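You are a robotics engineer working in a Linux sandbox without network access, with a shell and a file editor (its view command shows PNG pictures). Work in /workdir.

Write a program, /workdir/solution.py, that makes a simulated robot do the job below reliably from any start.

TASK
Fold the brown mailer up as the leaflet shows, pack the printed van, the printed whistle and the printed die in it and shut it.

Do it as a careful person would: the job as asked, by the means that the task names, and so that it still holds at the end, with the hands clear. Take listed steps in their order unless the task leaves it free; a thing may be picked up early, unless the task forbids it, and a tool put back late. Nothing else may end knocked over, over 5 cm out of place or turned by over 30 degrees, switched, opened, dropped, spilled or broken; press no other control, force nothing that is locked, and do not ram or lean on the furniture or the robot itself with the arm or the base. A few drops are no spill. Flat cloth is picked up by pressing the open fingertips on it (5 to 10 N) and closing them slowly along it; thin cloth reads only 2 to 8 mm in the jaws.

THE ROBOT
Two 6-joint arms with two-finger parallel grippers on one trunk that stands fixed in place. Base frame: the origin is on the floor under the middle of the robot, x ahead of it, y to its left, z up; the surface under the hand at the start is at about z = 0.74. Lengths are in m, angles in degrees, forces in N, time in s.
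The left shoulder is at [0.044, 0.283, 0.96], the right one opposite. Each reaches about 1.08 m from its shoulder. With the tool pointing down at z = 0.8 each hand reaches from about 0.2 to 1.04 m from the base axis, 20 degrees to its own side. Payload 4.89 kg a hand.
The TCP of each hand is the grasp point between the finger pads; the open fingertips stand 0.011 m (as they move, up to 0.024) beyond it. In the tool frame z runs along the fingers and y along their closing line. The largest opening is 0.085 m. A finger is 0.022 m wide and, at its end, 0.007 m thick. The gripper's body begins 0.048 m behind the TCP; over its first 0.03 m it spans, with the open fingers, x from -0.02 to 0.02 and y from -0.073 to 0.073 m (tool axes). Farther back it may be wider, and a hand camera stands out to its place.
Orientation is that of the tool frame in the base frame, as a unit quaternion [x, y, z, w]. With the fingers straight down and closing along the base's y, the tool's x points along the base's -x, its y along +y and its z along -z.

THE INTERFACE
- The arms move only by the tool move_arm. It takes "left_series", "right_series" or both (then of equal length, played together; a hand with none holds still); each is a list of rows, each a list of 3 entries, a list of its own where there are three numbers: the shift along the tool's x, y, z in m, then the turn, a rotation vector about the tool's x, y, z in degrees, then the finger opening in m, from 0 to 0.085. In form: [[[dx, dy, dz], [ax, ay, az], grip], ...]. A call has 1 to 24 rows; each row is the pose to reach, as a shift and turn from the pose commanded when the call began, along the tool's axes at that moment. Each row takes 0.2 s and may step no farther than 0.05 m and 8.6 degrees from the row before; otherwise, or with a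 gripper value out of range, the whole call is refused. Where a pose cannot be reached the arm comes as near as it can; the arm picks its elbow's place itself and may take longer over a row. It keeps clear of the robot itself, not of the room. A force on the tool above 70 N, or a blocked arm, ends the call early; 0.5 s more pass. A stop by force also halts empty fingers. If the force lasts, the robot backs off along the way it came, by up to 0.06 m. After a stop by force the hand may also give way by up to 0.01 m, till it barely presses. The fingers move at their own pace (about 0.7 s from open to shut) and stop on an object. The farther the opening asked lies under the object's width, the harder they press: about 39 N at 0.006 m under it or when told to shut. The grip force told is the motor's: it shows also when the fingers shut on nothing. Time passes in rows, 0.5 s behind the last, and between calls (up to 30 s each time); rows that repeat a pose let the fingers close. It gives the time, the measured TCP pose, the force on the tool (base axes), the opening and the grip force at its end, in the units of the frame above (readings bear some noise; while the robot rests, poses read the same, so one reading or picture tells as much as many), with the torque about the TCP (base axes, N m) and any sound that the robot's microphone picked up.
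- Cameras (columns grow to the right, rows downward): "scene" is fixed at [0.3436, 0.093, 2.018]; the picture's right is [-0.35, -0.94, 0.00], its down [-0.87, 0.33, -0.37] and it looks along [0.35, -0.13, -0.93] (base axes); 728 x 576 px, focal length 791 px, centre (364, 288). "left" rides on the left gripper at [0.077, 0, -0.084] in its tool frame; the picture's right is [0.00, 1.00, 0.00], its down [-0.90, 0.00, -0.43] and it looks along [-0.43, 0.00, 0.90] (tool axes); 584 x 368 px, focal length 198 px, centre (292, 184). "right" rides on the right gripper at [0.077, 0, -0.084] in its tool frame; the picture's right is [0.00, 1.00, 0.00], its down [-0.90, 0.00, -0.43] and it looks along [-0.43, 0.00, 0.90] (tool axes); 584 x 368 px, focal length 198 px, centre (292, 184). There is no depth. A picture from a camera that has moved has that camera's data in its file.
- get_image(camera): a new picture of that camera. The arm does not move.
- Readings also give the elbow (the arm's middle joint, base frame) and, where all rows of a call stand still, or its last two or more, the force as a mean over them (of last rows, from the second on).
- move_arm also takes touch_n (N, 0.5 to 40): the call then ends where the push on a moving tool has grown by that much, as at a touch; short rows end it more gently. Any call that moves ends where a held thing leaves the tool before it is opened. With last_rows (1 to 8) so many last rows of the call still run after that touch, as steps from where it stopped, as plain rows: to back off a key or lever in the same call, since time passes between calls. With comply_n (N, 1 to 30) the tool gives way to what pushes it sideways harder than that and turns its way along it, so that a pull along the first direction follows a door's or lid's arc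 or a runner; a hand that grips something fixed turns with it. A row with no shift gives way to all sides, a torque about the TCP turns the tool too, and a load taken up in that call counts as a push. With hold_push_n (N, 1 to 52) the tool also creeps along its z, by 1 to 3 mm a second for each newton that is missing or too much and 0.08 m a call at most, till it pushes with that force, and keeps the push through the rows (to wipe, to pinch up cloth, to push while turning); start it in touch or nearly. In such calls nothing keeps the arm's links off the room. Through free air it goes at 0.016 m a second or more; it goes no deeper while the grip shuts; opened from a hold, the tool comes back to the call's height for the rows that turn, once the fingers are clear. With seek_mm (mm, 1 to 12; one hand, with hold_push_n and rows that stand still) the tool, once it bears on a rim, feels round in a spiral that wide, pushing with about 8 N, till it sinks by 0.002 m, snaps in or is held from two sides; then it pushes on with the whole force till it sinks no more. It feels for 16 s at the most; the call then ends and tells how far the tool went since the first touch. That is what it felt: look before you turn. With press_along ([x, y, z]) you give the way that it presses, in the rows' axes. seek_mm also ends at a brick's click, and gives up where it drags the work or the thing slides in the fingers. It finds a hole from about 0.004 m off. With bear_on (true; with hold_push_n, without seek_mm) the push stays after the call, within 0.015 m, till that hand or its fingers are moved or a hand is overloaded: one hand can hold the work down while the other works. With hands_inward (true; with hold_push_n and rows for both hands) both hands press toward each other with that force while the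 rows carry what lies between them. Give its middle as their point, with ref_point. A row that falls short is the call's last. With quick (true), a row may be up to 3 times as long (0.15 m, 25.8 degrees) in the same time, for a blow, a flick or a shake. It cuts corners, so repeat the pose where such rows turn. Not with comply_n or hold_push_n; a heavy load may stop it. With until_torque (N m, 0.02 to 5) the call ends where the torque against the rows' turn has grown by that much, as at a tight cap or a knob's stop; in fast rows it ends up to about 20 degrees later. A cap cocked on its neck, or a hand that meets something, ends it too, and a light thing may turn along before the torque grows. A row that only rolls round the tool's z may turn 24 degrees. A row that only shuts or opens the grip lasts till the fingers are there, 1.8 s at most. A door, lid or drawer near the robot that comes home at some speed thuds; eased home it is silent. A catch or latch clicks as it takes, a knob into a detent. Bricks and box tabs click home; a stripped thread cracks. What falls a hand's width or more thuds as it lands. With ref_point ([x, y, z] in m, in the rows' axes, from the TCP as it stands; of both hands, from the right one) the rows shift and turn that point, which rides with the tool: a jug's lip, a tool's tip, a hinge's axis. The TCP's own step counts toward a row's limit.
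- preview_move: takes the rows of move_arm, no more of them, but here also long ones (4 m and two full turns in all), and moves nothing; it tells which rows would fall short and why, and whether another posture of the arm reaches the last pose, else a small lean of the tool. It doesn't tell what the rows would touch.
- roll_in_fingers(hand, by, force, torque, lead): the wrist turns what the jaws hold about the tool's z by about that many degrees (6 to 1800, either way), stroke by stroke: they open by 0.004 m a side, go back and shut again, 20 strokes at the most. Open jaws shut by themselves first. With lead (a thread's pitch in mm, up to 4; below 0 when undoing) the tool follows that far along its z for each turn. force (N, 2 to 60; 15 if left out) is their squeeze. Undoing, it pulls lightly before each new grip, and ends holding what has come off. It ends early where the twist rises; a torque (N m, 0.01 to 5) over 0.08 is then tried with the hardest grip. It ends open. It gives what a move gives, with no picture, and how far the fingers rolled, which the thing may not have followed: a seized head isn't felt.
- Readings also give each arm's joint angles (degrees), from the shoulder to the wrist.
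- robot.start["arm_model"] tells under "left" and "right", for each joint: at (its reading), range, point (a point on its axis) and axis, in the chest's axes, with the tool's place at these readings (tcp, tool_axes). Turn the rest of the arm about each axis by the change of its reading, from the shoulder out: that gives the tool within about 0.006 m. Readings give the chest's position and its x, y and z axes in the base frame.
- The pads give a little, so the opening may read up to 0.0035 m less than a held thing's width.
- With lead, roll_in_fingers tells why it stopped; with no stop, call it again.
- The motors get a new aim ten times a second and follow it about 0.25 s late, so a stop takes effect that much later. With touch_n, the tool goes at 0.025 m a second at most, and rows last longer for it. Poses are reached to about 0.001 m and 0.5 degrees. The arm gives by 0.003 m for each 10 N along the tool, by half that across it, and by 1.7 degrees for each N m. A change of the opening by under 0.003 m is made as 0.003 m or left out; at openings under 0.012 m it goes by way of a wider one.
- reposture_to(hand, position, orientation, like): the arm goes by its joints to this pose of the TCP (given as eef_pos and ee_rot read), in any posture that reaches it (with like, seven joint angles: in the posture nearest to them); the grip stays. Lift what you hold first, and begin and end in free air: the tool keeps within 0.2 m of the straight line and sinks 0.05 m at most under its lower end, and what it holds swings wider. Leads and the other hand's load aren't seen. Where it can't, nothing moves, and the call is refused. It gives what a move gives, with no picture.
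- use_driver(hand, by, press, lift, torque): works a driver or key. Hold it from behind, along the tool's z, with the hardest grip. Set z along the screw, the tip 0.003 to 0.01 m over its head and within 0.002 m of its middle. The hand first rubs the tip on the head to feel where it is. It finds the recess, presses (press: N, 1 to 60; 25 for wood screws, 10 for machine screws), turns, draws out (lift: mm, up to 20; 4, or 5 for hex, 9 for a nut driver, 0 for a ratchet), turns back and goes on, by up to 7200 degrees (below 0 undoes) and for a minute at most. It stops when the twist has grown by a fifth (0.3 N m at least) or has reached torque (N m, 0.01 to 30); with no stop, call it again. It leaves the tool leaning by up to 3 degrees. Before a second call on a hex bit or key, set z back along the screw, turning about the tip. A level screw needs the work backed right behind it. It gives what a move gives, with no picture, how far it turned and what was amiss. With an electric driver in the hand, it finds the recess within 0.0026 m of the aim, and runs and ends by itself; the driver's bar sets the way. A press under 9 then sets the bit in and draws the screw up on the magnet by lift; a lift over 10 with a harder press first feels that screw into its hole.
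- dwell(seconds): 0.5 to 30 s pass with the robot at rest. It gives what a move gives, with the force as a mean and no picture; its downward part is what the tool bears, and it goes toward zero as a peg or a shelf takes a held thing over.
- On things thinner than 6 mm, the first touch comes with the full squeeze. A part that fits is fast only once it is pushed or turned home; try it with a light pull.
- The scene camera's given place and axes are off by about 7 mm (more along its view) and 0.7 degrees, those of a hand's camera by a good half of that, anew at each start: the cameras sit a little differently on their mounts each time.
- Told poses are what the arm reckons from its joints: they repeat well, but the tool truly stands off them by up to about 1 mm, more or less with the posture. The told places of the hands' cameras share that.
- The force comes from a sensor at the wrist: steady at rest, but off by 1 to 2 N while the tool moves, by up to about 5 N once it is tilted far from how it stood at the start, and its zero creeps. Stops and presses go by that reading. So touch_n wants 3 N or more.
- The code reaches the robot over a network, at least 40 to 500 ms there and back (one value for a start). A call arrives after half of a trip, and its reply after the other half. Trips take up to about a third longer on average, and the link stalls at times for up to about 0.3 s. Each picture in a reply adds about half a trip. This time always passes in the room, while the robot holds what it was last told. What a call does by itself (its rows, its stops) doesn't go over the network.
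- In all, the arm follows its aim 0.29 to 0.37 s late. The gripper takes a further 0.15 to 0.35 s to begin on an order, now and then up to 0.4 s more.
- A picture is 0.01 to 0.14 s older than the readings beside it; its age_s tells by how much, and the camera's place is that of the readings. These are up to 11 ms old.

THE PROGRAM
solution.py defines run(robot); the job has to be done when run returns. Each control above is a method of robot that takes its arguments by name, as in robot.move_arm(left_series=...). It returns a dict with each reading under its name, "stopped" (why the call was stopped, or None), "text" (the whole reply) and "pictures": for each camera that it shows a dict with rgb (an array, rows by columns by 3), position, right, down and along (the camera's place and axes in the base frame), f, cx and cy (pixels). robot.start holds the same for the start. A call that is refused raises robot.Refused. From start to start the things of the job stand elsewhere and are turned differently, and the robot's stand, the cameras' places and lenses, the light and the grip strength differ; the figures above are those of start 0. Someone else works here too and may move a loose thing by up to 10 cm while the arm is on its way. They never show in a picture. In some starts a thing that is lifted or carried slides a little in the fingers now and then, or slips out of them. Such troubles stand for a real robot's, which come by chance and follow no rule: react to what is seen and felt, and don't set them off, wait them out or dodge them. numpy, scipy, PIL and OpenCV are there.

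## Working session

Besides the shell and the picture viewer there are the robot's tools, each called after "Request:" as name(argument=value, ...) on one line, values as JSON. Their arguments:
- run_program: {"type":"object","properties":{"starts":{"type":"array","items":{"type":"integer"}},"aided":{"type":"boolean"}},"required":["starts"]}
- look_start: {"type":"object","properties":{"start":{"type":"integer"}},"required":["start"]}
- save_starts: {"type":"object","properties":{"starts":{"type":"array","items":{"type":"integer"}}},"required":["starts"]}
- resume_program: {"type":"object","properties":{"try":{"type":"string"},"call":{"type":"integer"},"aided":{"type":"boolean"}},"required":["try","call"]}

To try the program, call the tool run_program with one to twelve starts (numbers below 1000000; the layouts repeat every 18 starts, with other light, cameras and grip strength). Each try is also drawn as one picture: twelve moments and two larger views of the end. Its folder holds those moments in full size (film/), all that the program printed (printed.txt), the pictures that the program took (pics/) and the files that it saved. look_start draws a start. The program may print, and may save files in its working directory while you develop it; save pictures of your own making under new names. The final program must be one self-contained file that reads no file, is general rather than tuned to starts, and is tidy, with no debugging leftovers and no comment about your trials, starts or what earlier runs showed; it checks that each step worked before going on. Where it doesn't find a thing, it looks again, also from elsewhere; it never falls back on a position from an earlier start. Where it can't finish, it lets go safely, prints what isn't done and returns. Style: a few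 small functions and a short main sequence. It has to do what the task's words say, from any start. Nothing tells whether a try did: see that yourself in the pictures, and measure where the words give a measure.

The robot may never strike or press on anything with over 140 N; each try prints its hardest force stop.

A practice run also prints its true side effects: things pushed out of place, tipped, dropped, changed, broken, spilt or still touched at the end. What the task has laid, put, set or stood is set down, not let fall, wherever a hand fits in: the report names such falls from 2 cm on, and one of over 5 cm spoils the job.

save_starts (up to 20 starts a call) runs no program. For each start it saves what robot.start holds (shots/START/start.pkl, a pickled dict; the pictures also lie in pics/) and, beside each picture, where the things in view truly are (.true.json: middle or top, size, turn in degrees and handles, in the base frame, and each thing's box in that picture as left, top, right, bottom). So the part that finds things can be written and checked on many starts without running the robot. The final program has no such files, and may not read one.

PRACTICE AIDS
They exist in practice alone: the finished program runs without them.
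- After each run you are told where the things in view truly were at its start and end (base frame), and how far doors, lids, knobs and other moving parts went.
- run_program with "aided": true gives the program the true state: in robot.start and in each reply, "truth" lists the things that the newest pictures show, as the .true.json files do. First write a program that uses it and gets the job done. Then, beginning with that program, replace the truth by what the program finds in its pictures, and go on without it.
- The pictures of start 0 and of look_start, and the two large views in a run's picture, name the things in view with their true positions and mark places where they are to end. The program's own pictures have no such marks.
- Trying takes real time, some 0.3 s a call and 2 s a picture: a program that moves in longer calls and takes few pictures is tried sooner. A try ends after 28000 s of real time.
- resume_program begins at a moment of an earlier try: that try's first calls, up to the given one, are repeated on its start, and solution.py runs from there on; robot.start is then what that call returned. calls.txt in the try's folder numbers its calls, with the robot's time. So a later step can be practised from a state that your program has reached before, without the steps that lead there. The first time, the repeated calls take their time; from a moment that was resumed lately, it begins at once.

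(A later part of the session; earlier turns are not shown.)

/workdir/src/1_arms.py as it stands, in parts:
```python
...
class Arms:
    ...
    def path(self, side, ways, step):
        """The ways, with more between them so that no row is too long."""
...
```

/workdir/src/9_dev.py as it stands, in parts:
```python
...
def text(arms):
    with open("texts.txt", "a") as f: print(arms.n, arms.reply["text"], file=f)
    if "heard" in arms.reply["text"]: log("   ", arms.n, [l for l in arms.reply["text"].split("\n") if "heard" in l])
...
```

```bash
cd /workdir && for d in runs/079_*; do echo "$d printed: [$(cat $d/printed.txt | tr '\n' '|')]"; ls $d/pics/*.png | sed 's/.*\///; s/.png//' | awk -F_ '{printf "%s", substr($2,1,1)} END {print ""}' | sed 's/slr/./g'; done; cat dev/strip.py; cat dev/packed.py
```

```text
runs/079_start152659 printed: []
lrs.rr.lr.lr.lr.lr............rr.rr.rr.....
runs/079_start163713 printed: []
lrs.rr.ll.lr.lr.lr.lr.lr............rr.rr.ll.....
runs/079_start174768 printed: []
lrs.rr.lr.lr.lr.lr............rr.rrrr.ll.....
runs/079_start185804 printed: []
lrs.rr.ll.lr.lr.lr.lr.lr............rr.rr.ll.....
runs/079_start196859 printed: []
lrs.lr.lr.lr............rrr.rr.ll.....
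runs/079_start207905 printed: []
lrs.rr.rr.lr.lr.lr.lr.lr............rr.rr.ll.....
runs/079_start218962 printed: []
lrs.lr.lr.lr............rrrr.rr.ll.....
runs/079_start230017 printed: []
lrs.ll.lr.lr.lr............rr.rr.ll.....
runs/079_start241073 printed: []
lrs.lr.lr.lr............rr.rr.ll.....
runs/079_start252110 printed: []
lrs.rr.lr.lr.lr.lr............rrr.rr.ll.....
runs/079_start263164 printed: []
lrs.rr.rr.lr.lr.lr.lr.lr............rr.rr.ll.....
runs/079_start274227 printed: []
lrs.rr.ll.lr.lr.lr.lr............rr.rr.ll.....
import sys,glob,os
from PIL import Image,ImageDraw
# scene pictures of the packing phase, whole
items=[]
for spec in sys.argv[1:]:
    d,ns=spec.split(':')
    for n in ns.split(','):
        items.append(glob.glob(f'runs/{d}/pics/{int(n):03d}_*.png')[0])
W,H=560,440
out=Image.new('RGB',(4*W,((len(items)+3)//4)*H))
for k,f in enumerate(items):
    im=Image.open(f).convert('RGB'); im.thumbnail((W,H))
    ImageDraw.Draw(im).text((5,5),f[5:],fill=(255,255,0))
    out.paste(im,((k%4)*W,(k//4)*H))
out.save('/tmp/strip.png')
import sys,glob,os,re
from PIL import Image,ImageDraw
dirs=sorted(glob.glob(f'runs/{sys.argv[1]}_start*'))
W,H=584,368
out=Image.new('RGB',(3*W,((len(dirs)*2+2)//3)*H))
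k=0
for d in dirs:
    sc=sorted(glob.glob(d+'/pics/*_scene.png'))
    # last five scene pics: packed, wing, wing, tuck, shut
    for idx in (-5,-1):
        n=int(os.path.basename(sc[idx])[:3])
        if idx==-5:
            im=Image.open(sc[idx]).convert('RGB').crop((230,200,530,389)).resize((W,H),Image.LANCZOS)
        else:
            im=Image.open(f'{d}/pics/{n+2:03d}_right.png').convert('RGB')
        ImageDraw.Draw(im).text((5,5),f'{d} {n}',fill=(255,255,0))
        out.paste(im,((k%3)*W,(k//3)*H));k+=1
out.save('/tmp/packed.png')
```

```bash
cd /workdir && python dev/packed.py 079 && python -c "
from PIL import Image
im=Image.open('/tmp/packed.png');print(im.size)
h=im.size[1]//2
im.crop((0,0,im.size[0],h)).save('/tmp/p1.png');im.crop((0,h,im.size[0],2*h)).save('/tmp/p2.png')"
```

```text
(1752, 2944)
```

View /tmp/p1.png

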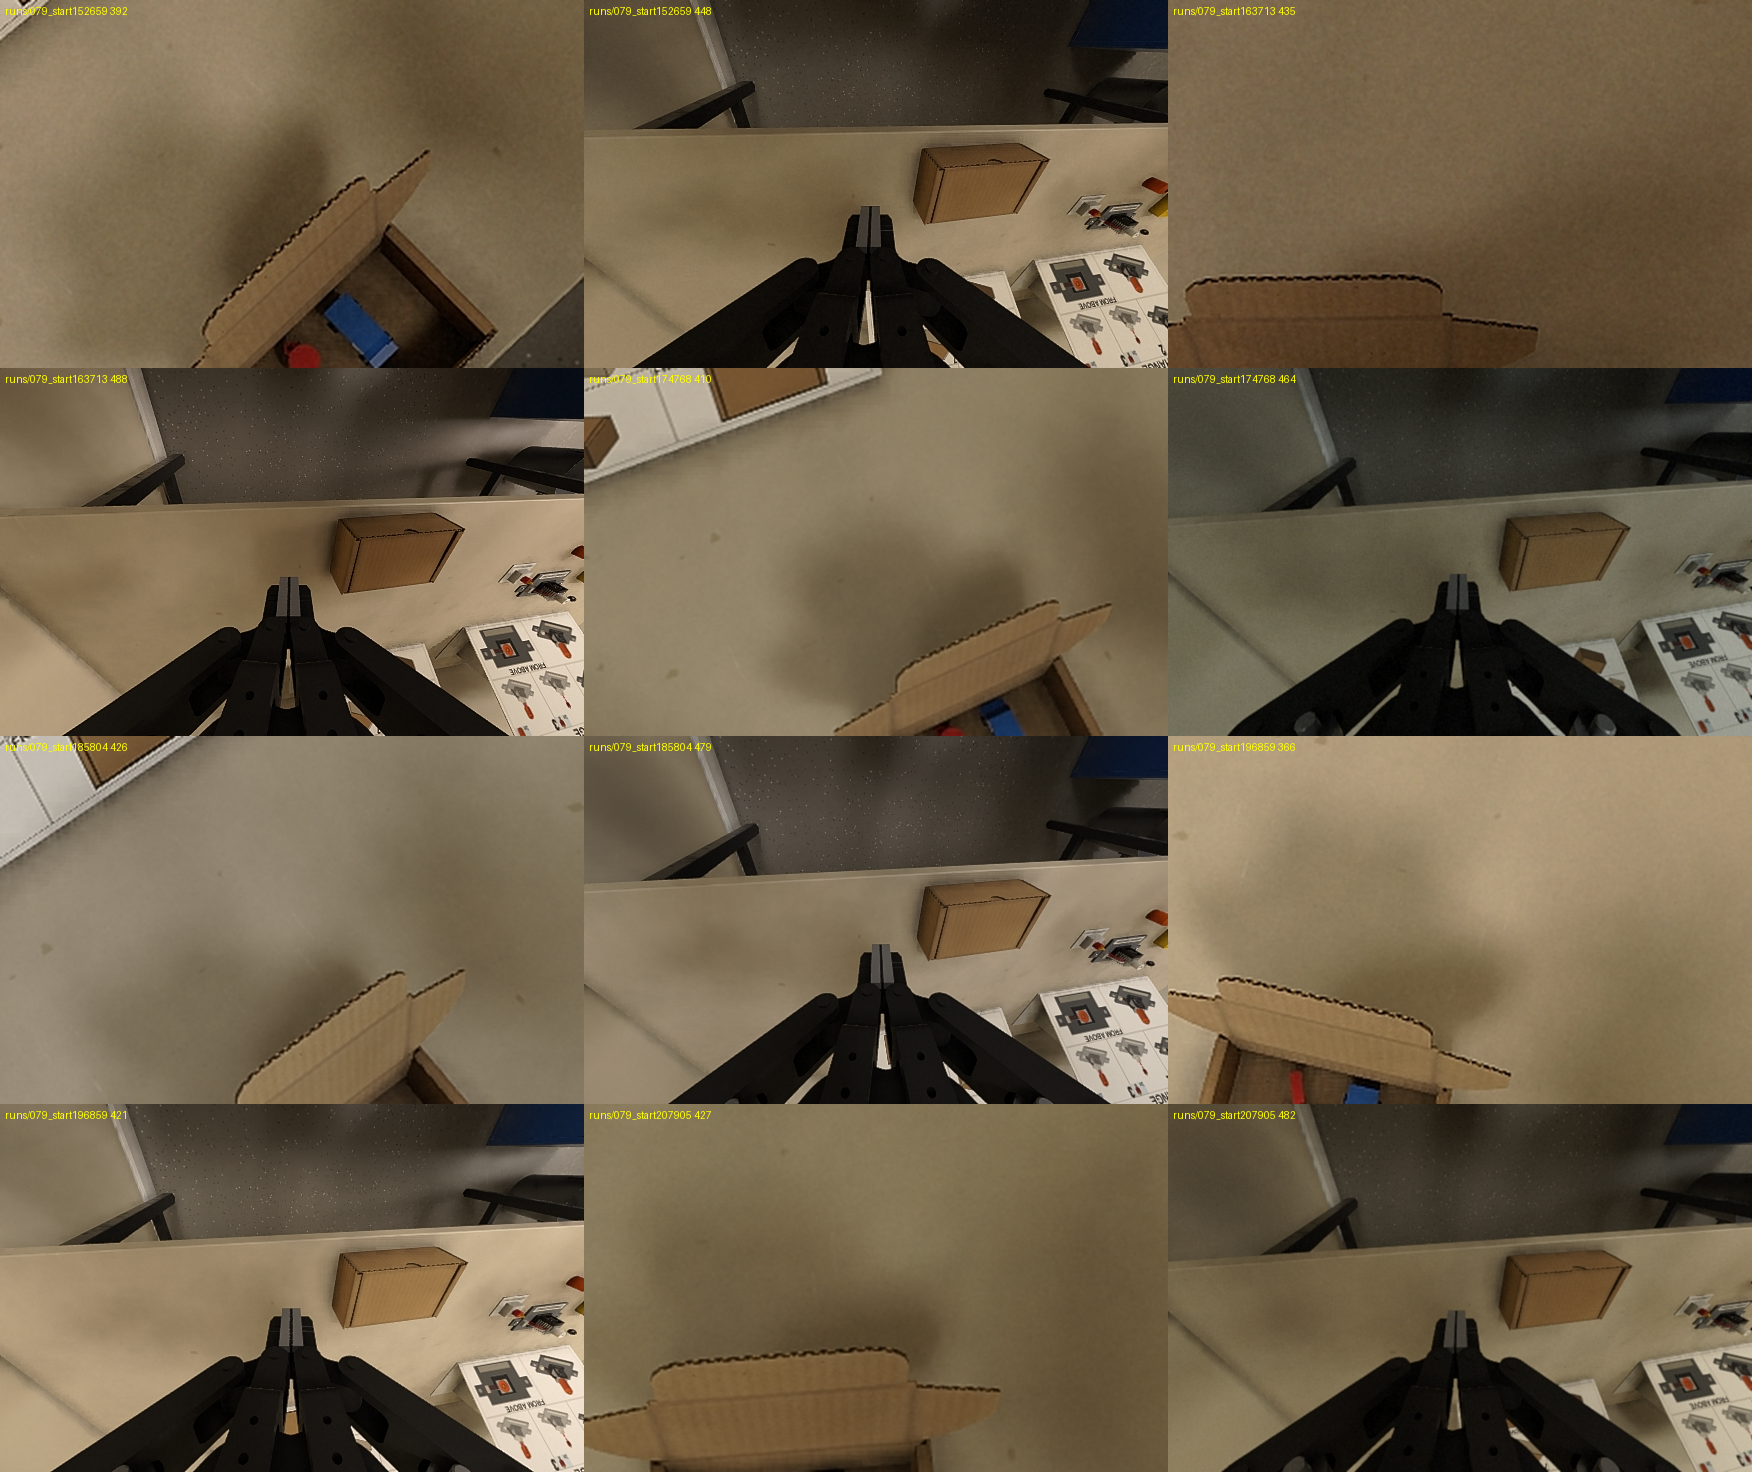

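View /tmp/p2.png

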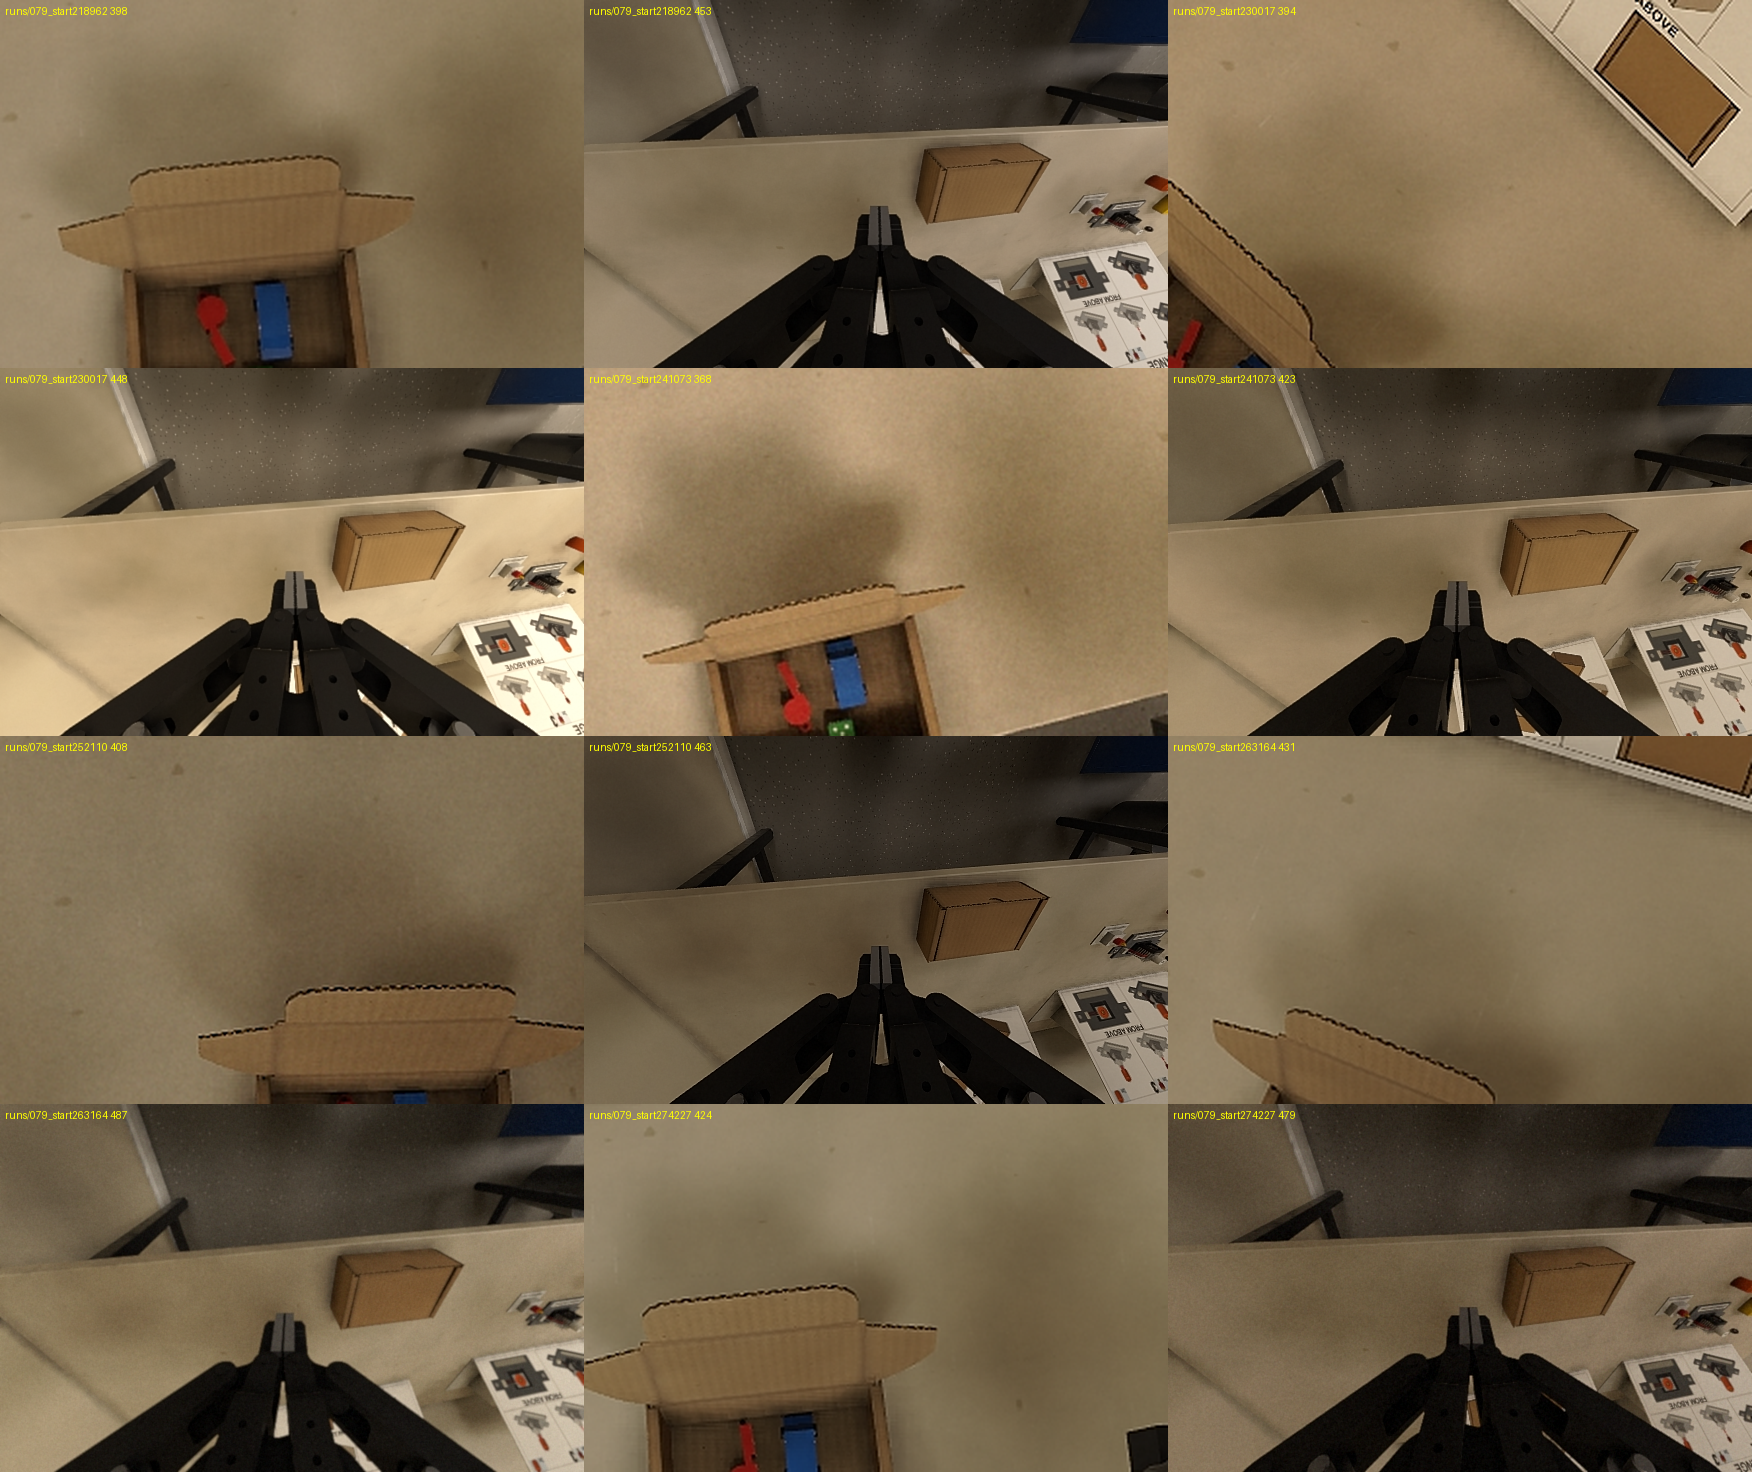

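```bash
cd /workdir && cat > dev/packed2.py <<'E'
import sys,glob,os,json
import numpy as np
from PIL import Image,ImageDraw
dirs=sorted(glob.glob(f'runs/{sys.argv[1]}_start*'))
W=420
out=Image.new('RGB',(4*W,((len(dirs)+3)//4)*W))
for k,d in enumerate(dirs):
    f=sorted(glob.glob(d+'/pics/*_scene.png'))[-5]
    im=Image.open(f).convert('RGB'); a=np.log(np.asarray(im,float)+8)
    red=a[...,0]-a[...,1:].max(2)>0.7; blue=a[...,2]-a[...,:2].max(2)>0.3
    import cv2
    both=cv2.blur(np.float32(red),(71,71))*cv2.blur(np.float32(blue),(71,71))
    ys,xs=np.nonzero(both>=both.max()*0.95); x,y=int(xs.mean()),int(ys.mean())
    c=im.crop((x-85,y-85,x+85,y+85)).resize((W,W),Image.LANCZOS)
    ImageDraw.Draw(c).text((5,5),f[5:],fill=(255,255,0))
    out.paste(c,((k%4)*W,(k//4)*W))
out.save('/tmp/packed.png')
E
python dev/packed2.py 079
```

```text
(no output)
```

View /tmp/packed.png

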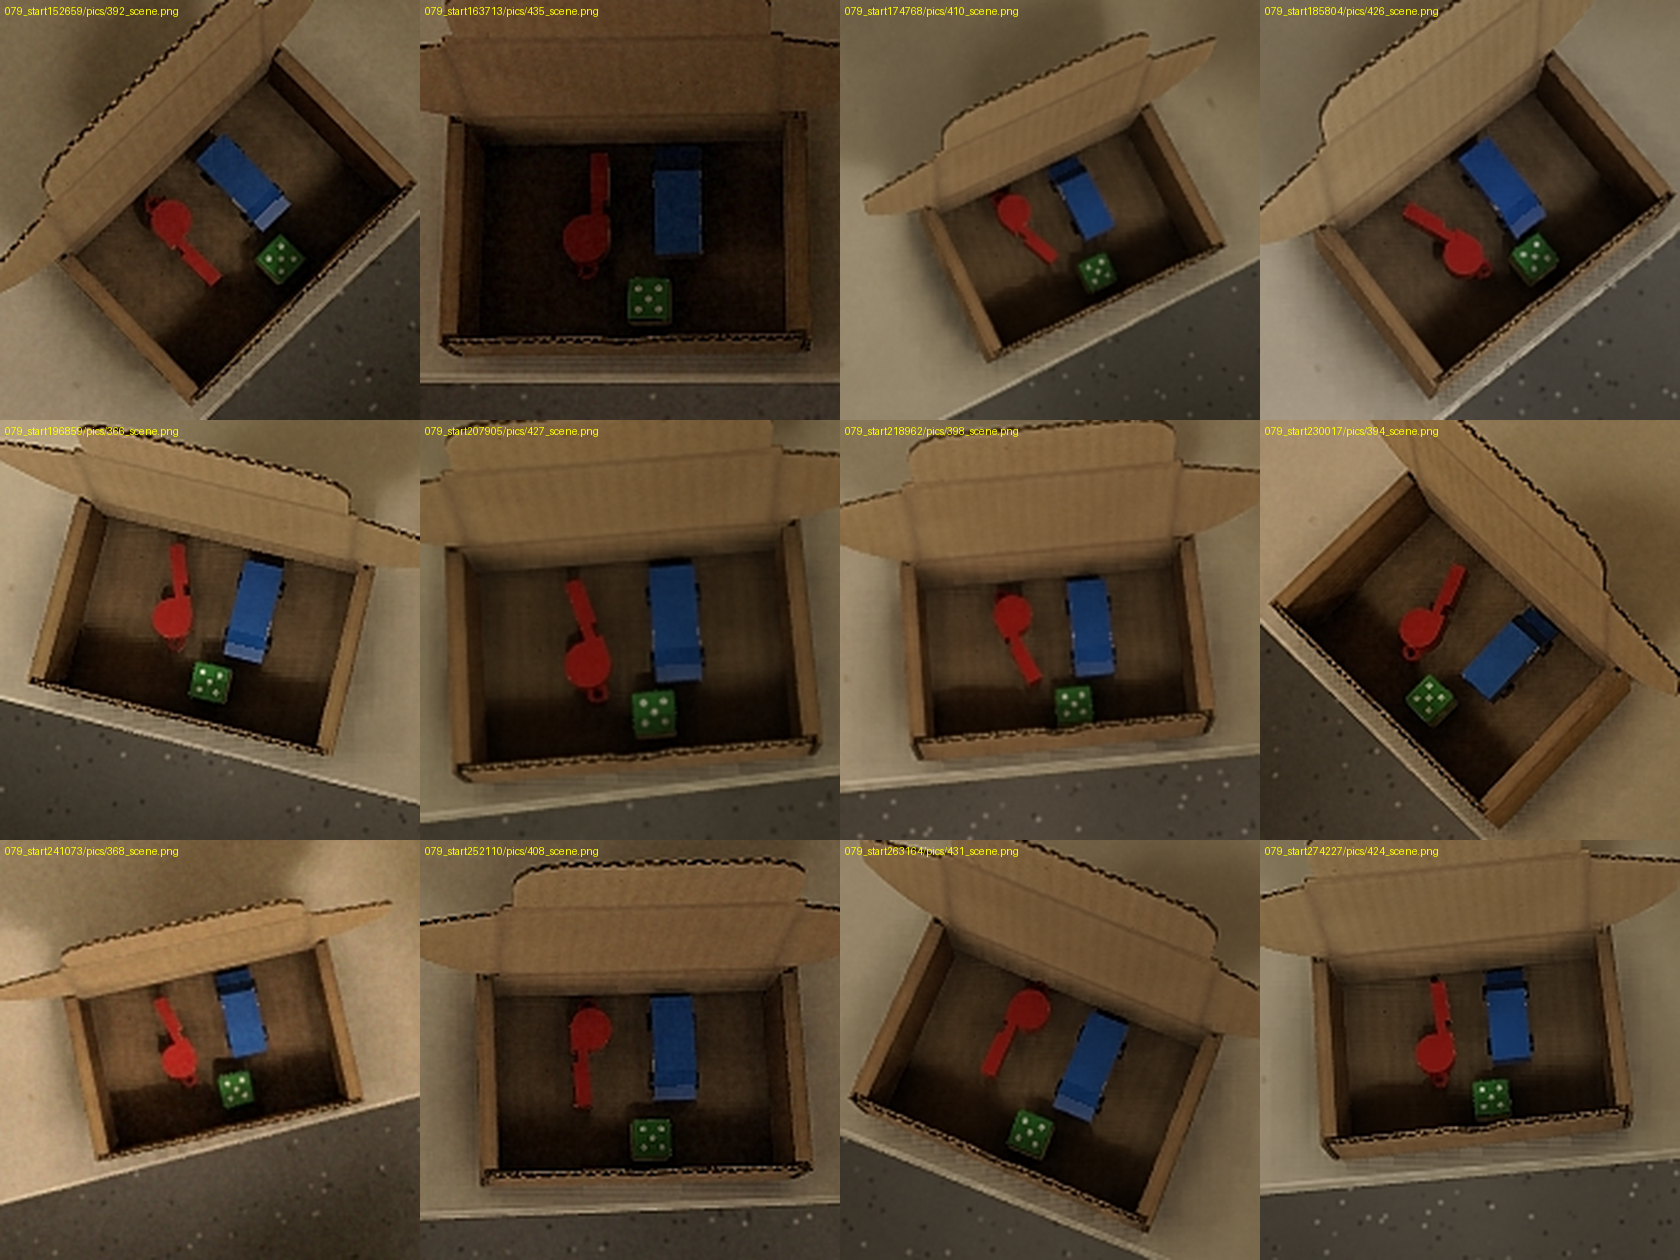

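```bash
cd /workdir && python - <<'E'
import glob,os,re
from PIL import Image,ImageDraw
rows=[]
for s in (174768,196859,218962,252110):
    fs=sorted(glob.glob(f'runs/079_start{s}/pics/*.png'))
    t=''.join(os.path.basename(f)[4] for f in fs)
    m=re.search('slr(r{3,4})slr',t); rows.append(fs[m.start(1):m.end(1)])
W,H=438,276
out=Image.new('RGB',(4*W,4*H))
for j,r in enumerate(rows):
    for i,f in enumerate(r):
        im=Image.open(f).convert('RGB').resize((W,H)); ImageDraw.Draw(im).text((5,5),f[5:],fill=(255,255,0)); out.paste(im,(i*W,j*H))
out.save('/tmp/strip.png')
for s in (285282,296341,307395,318450,329504,340558): print(s,s%18)
E
```

```text
285282 0
296341 7
307395 9
318450 12
329504 14
340558 16
```

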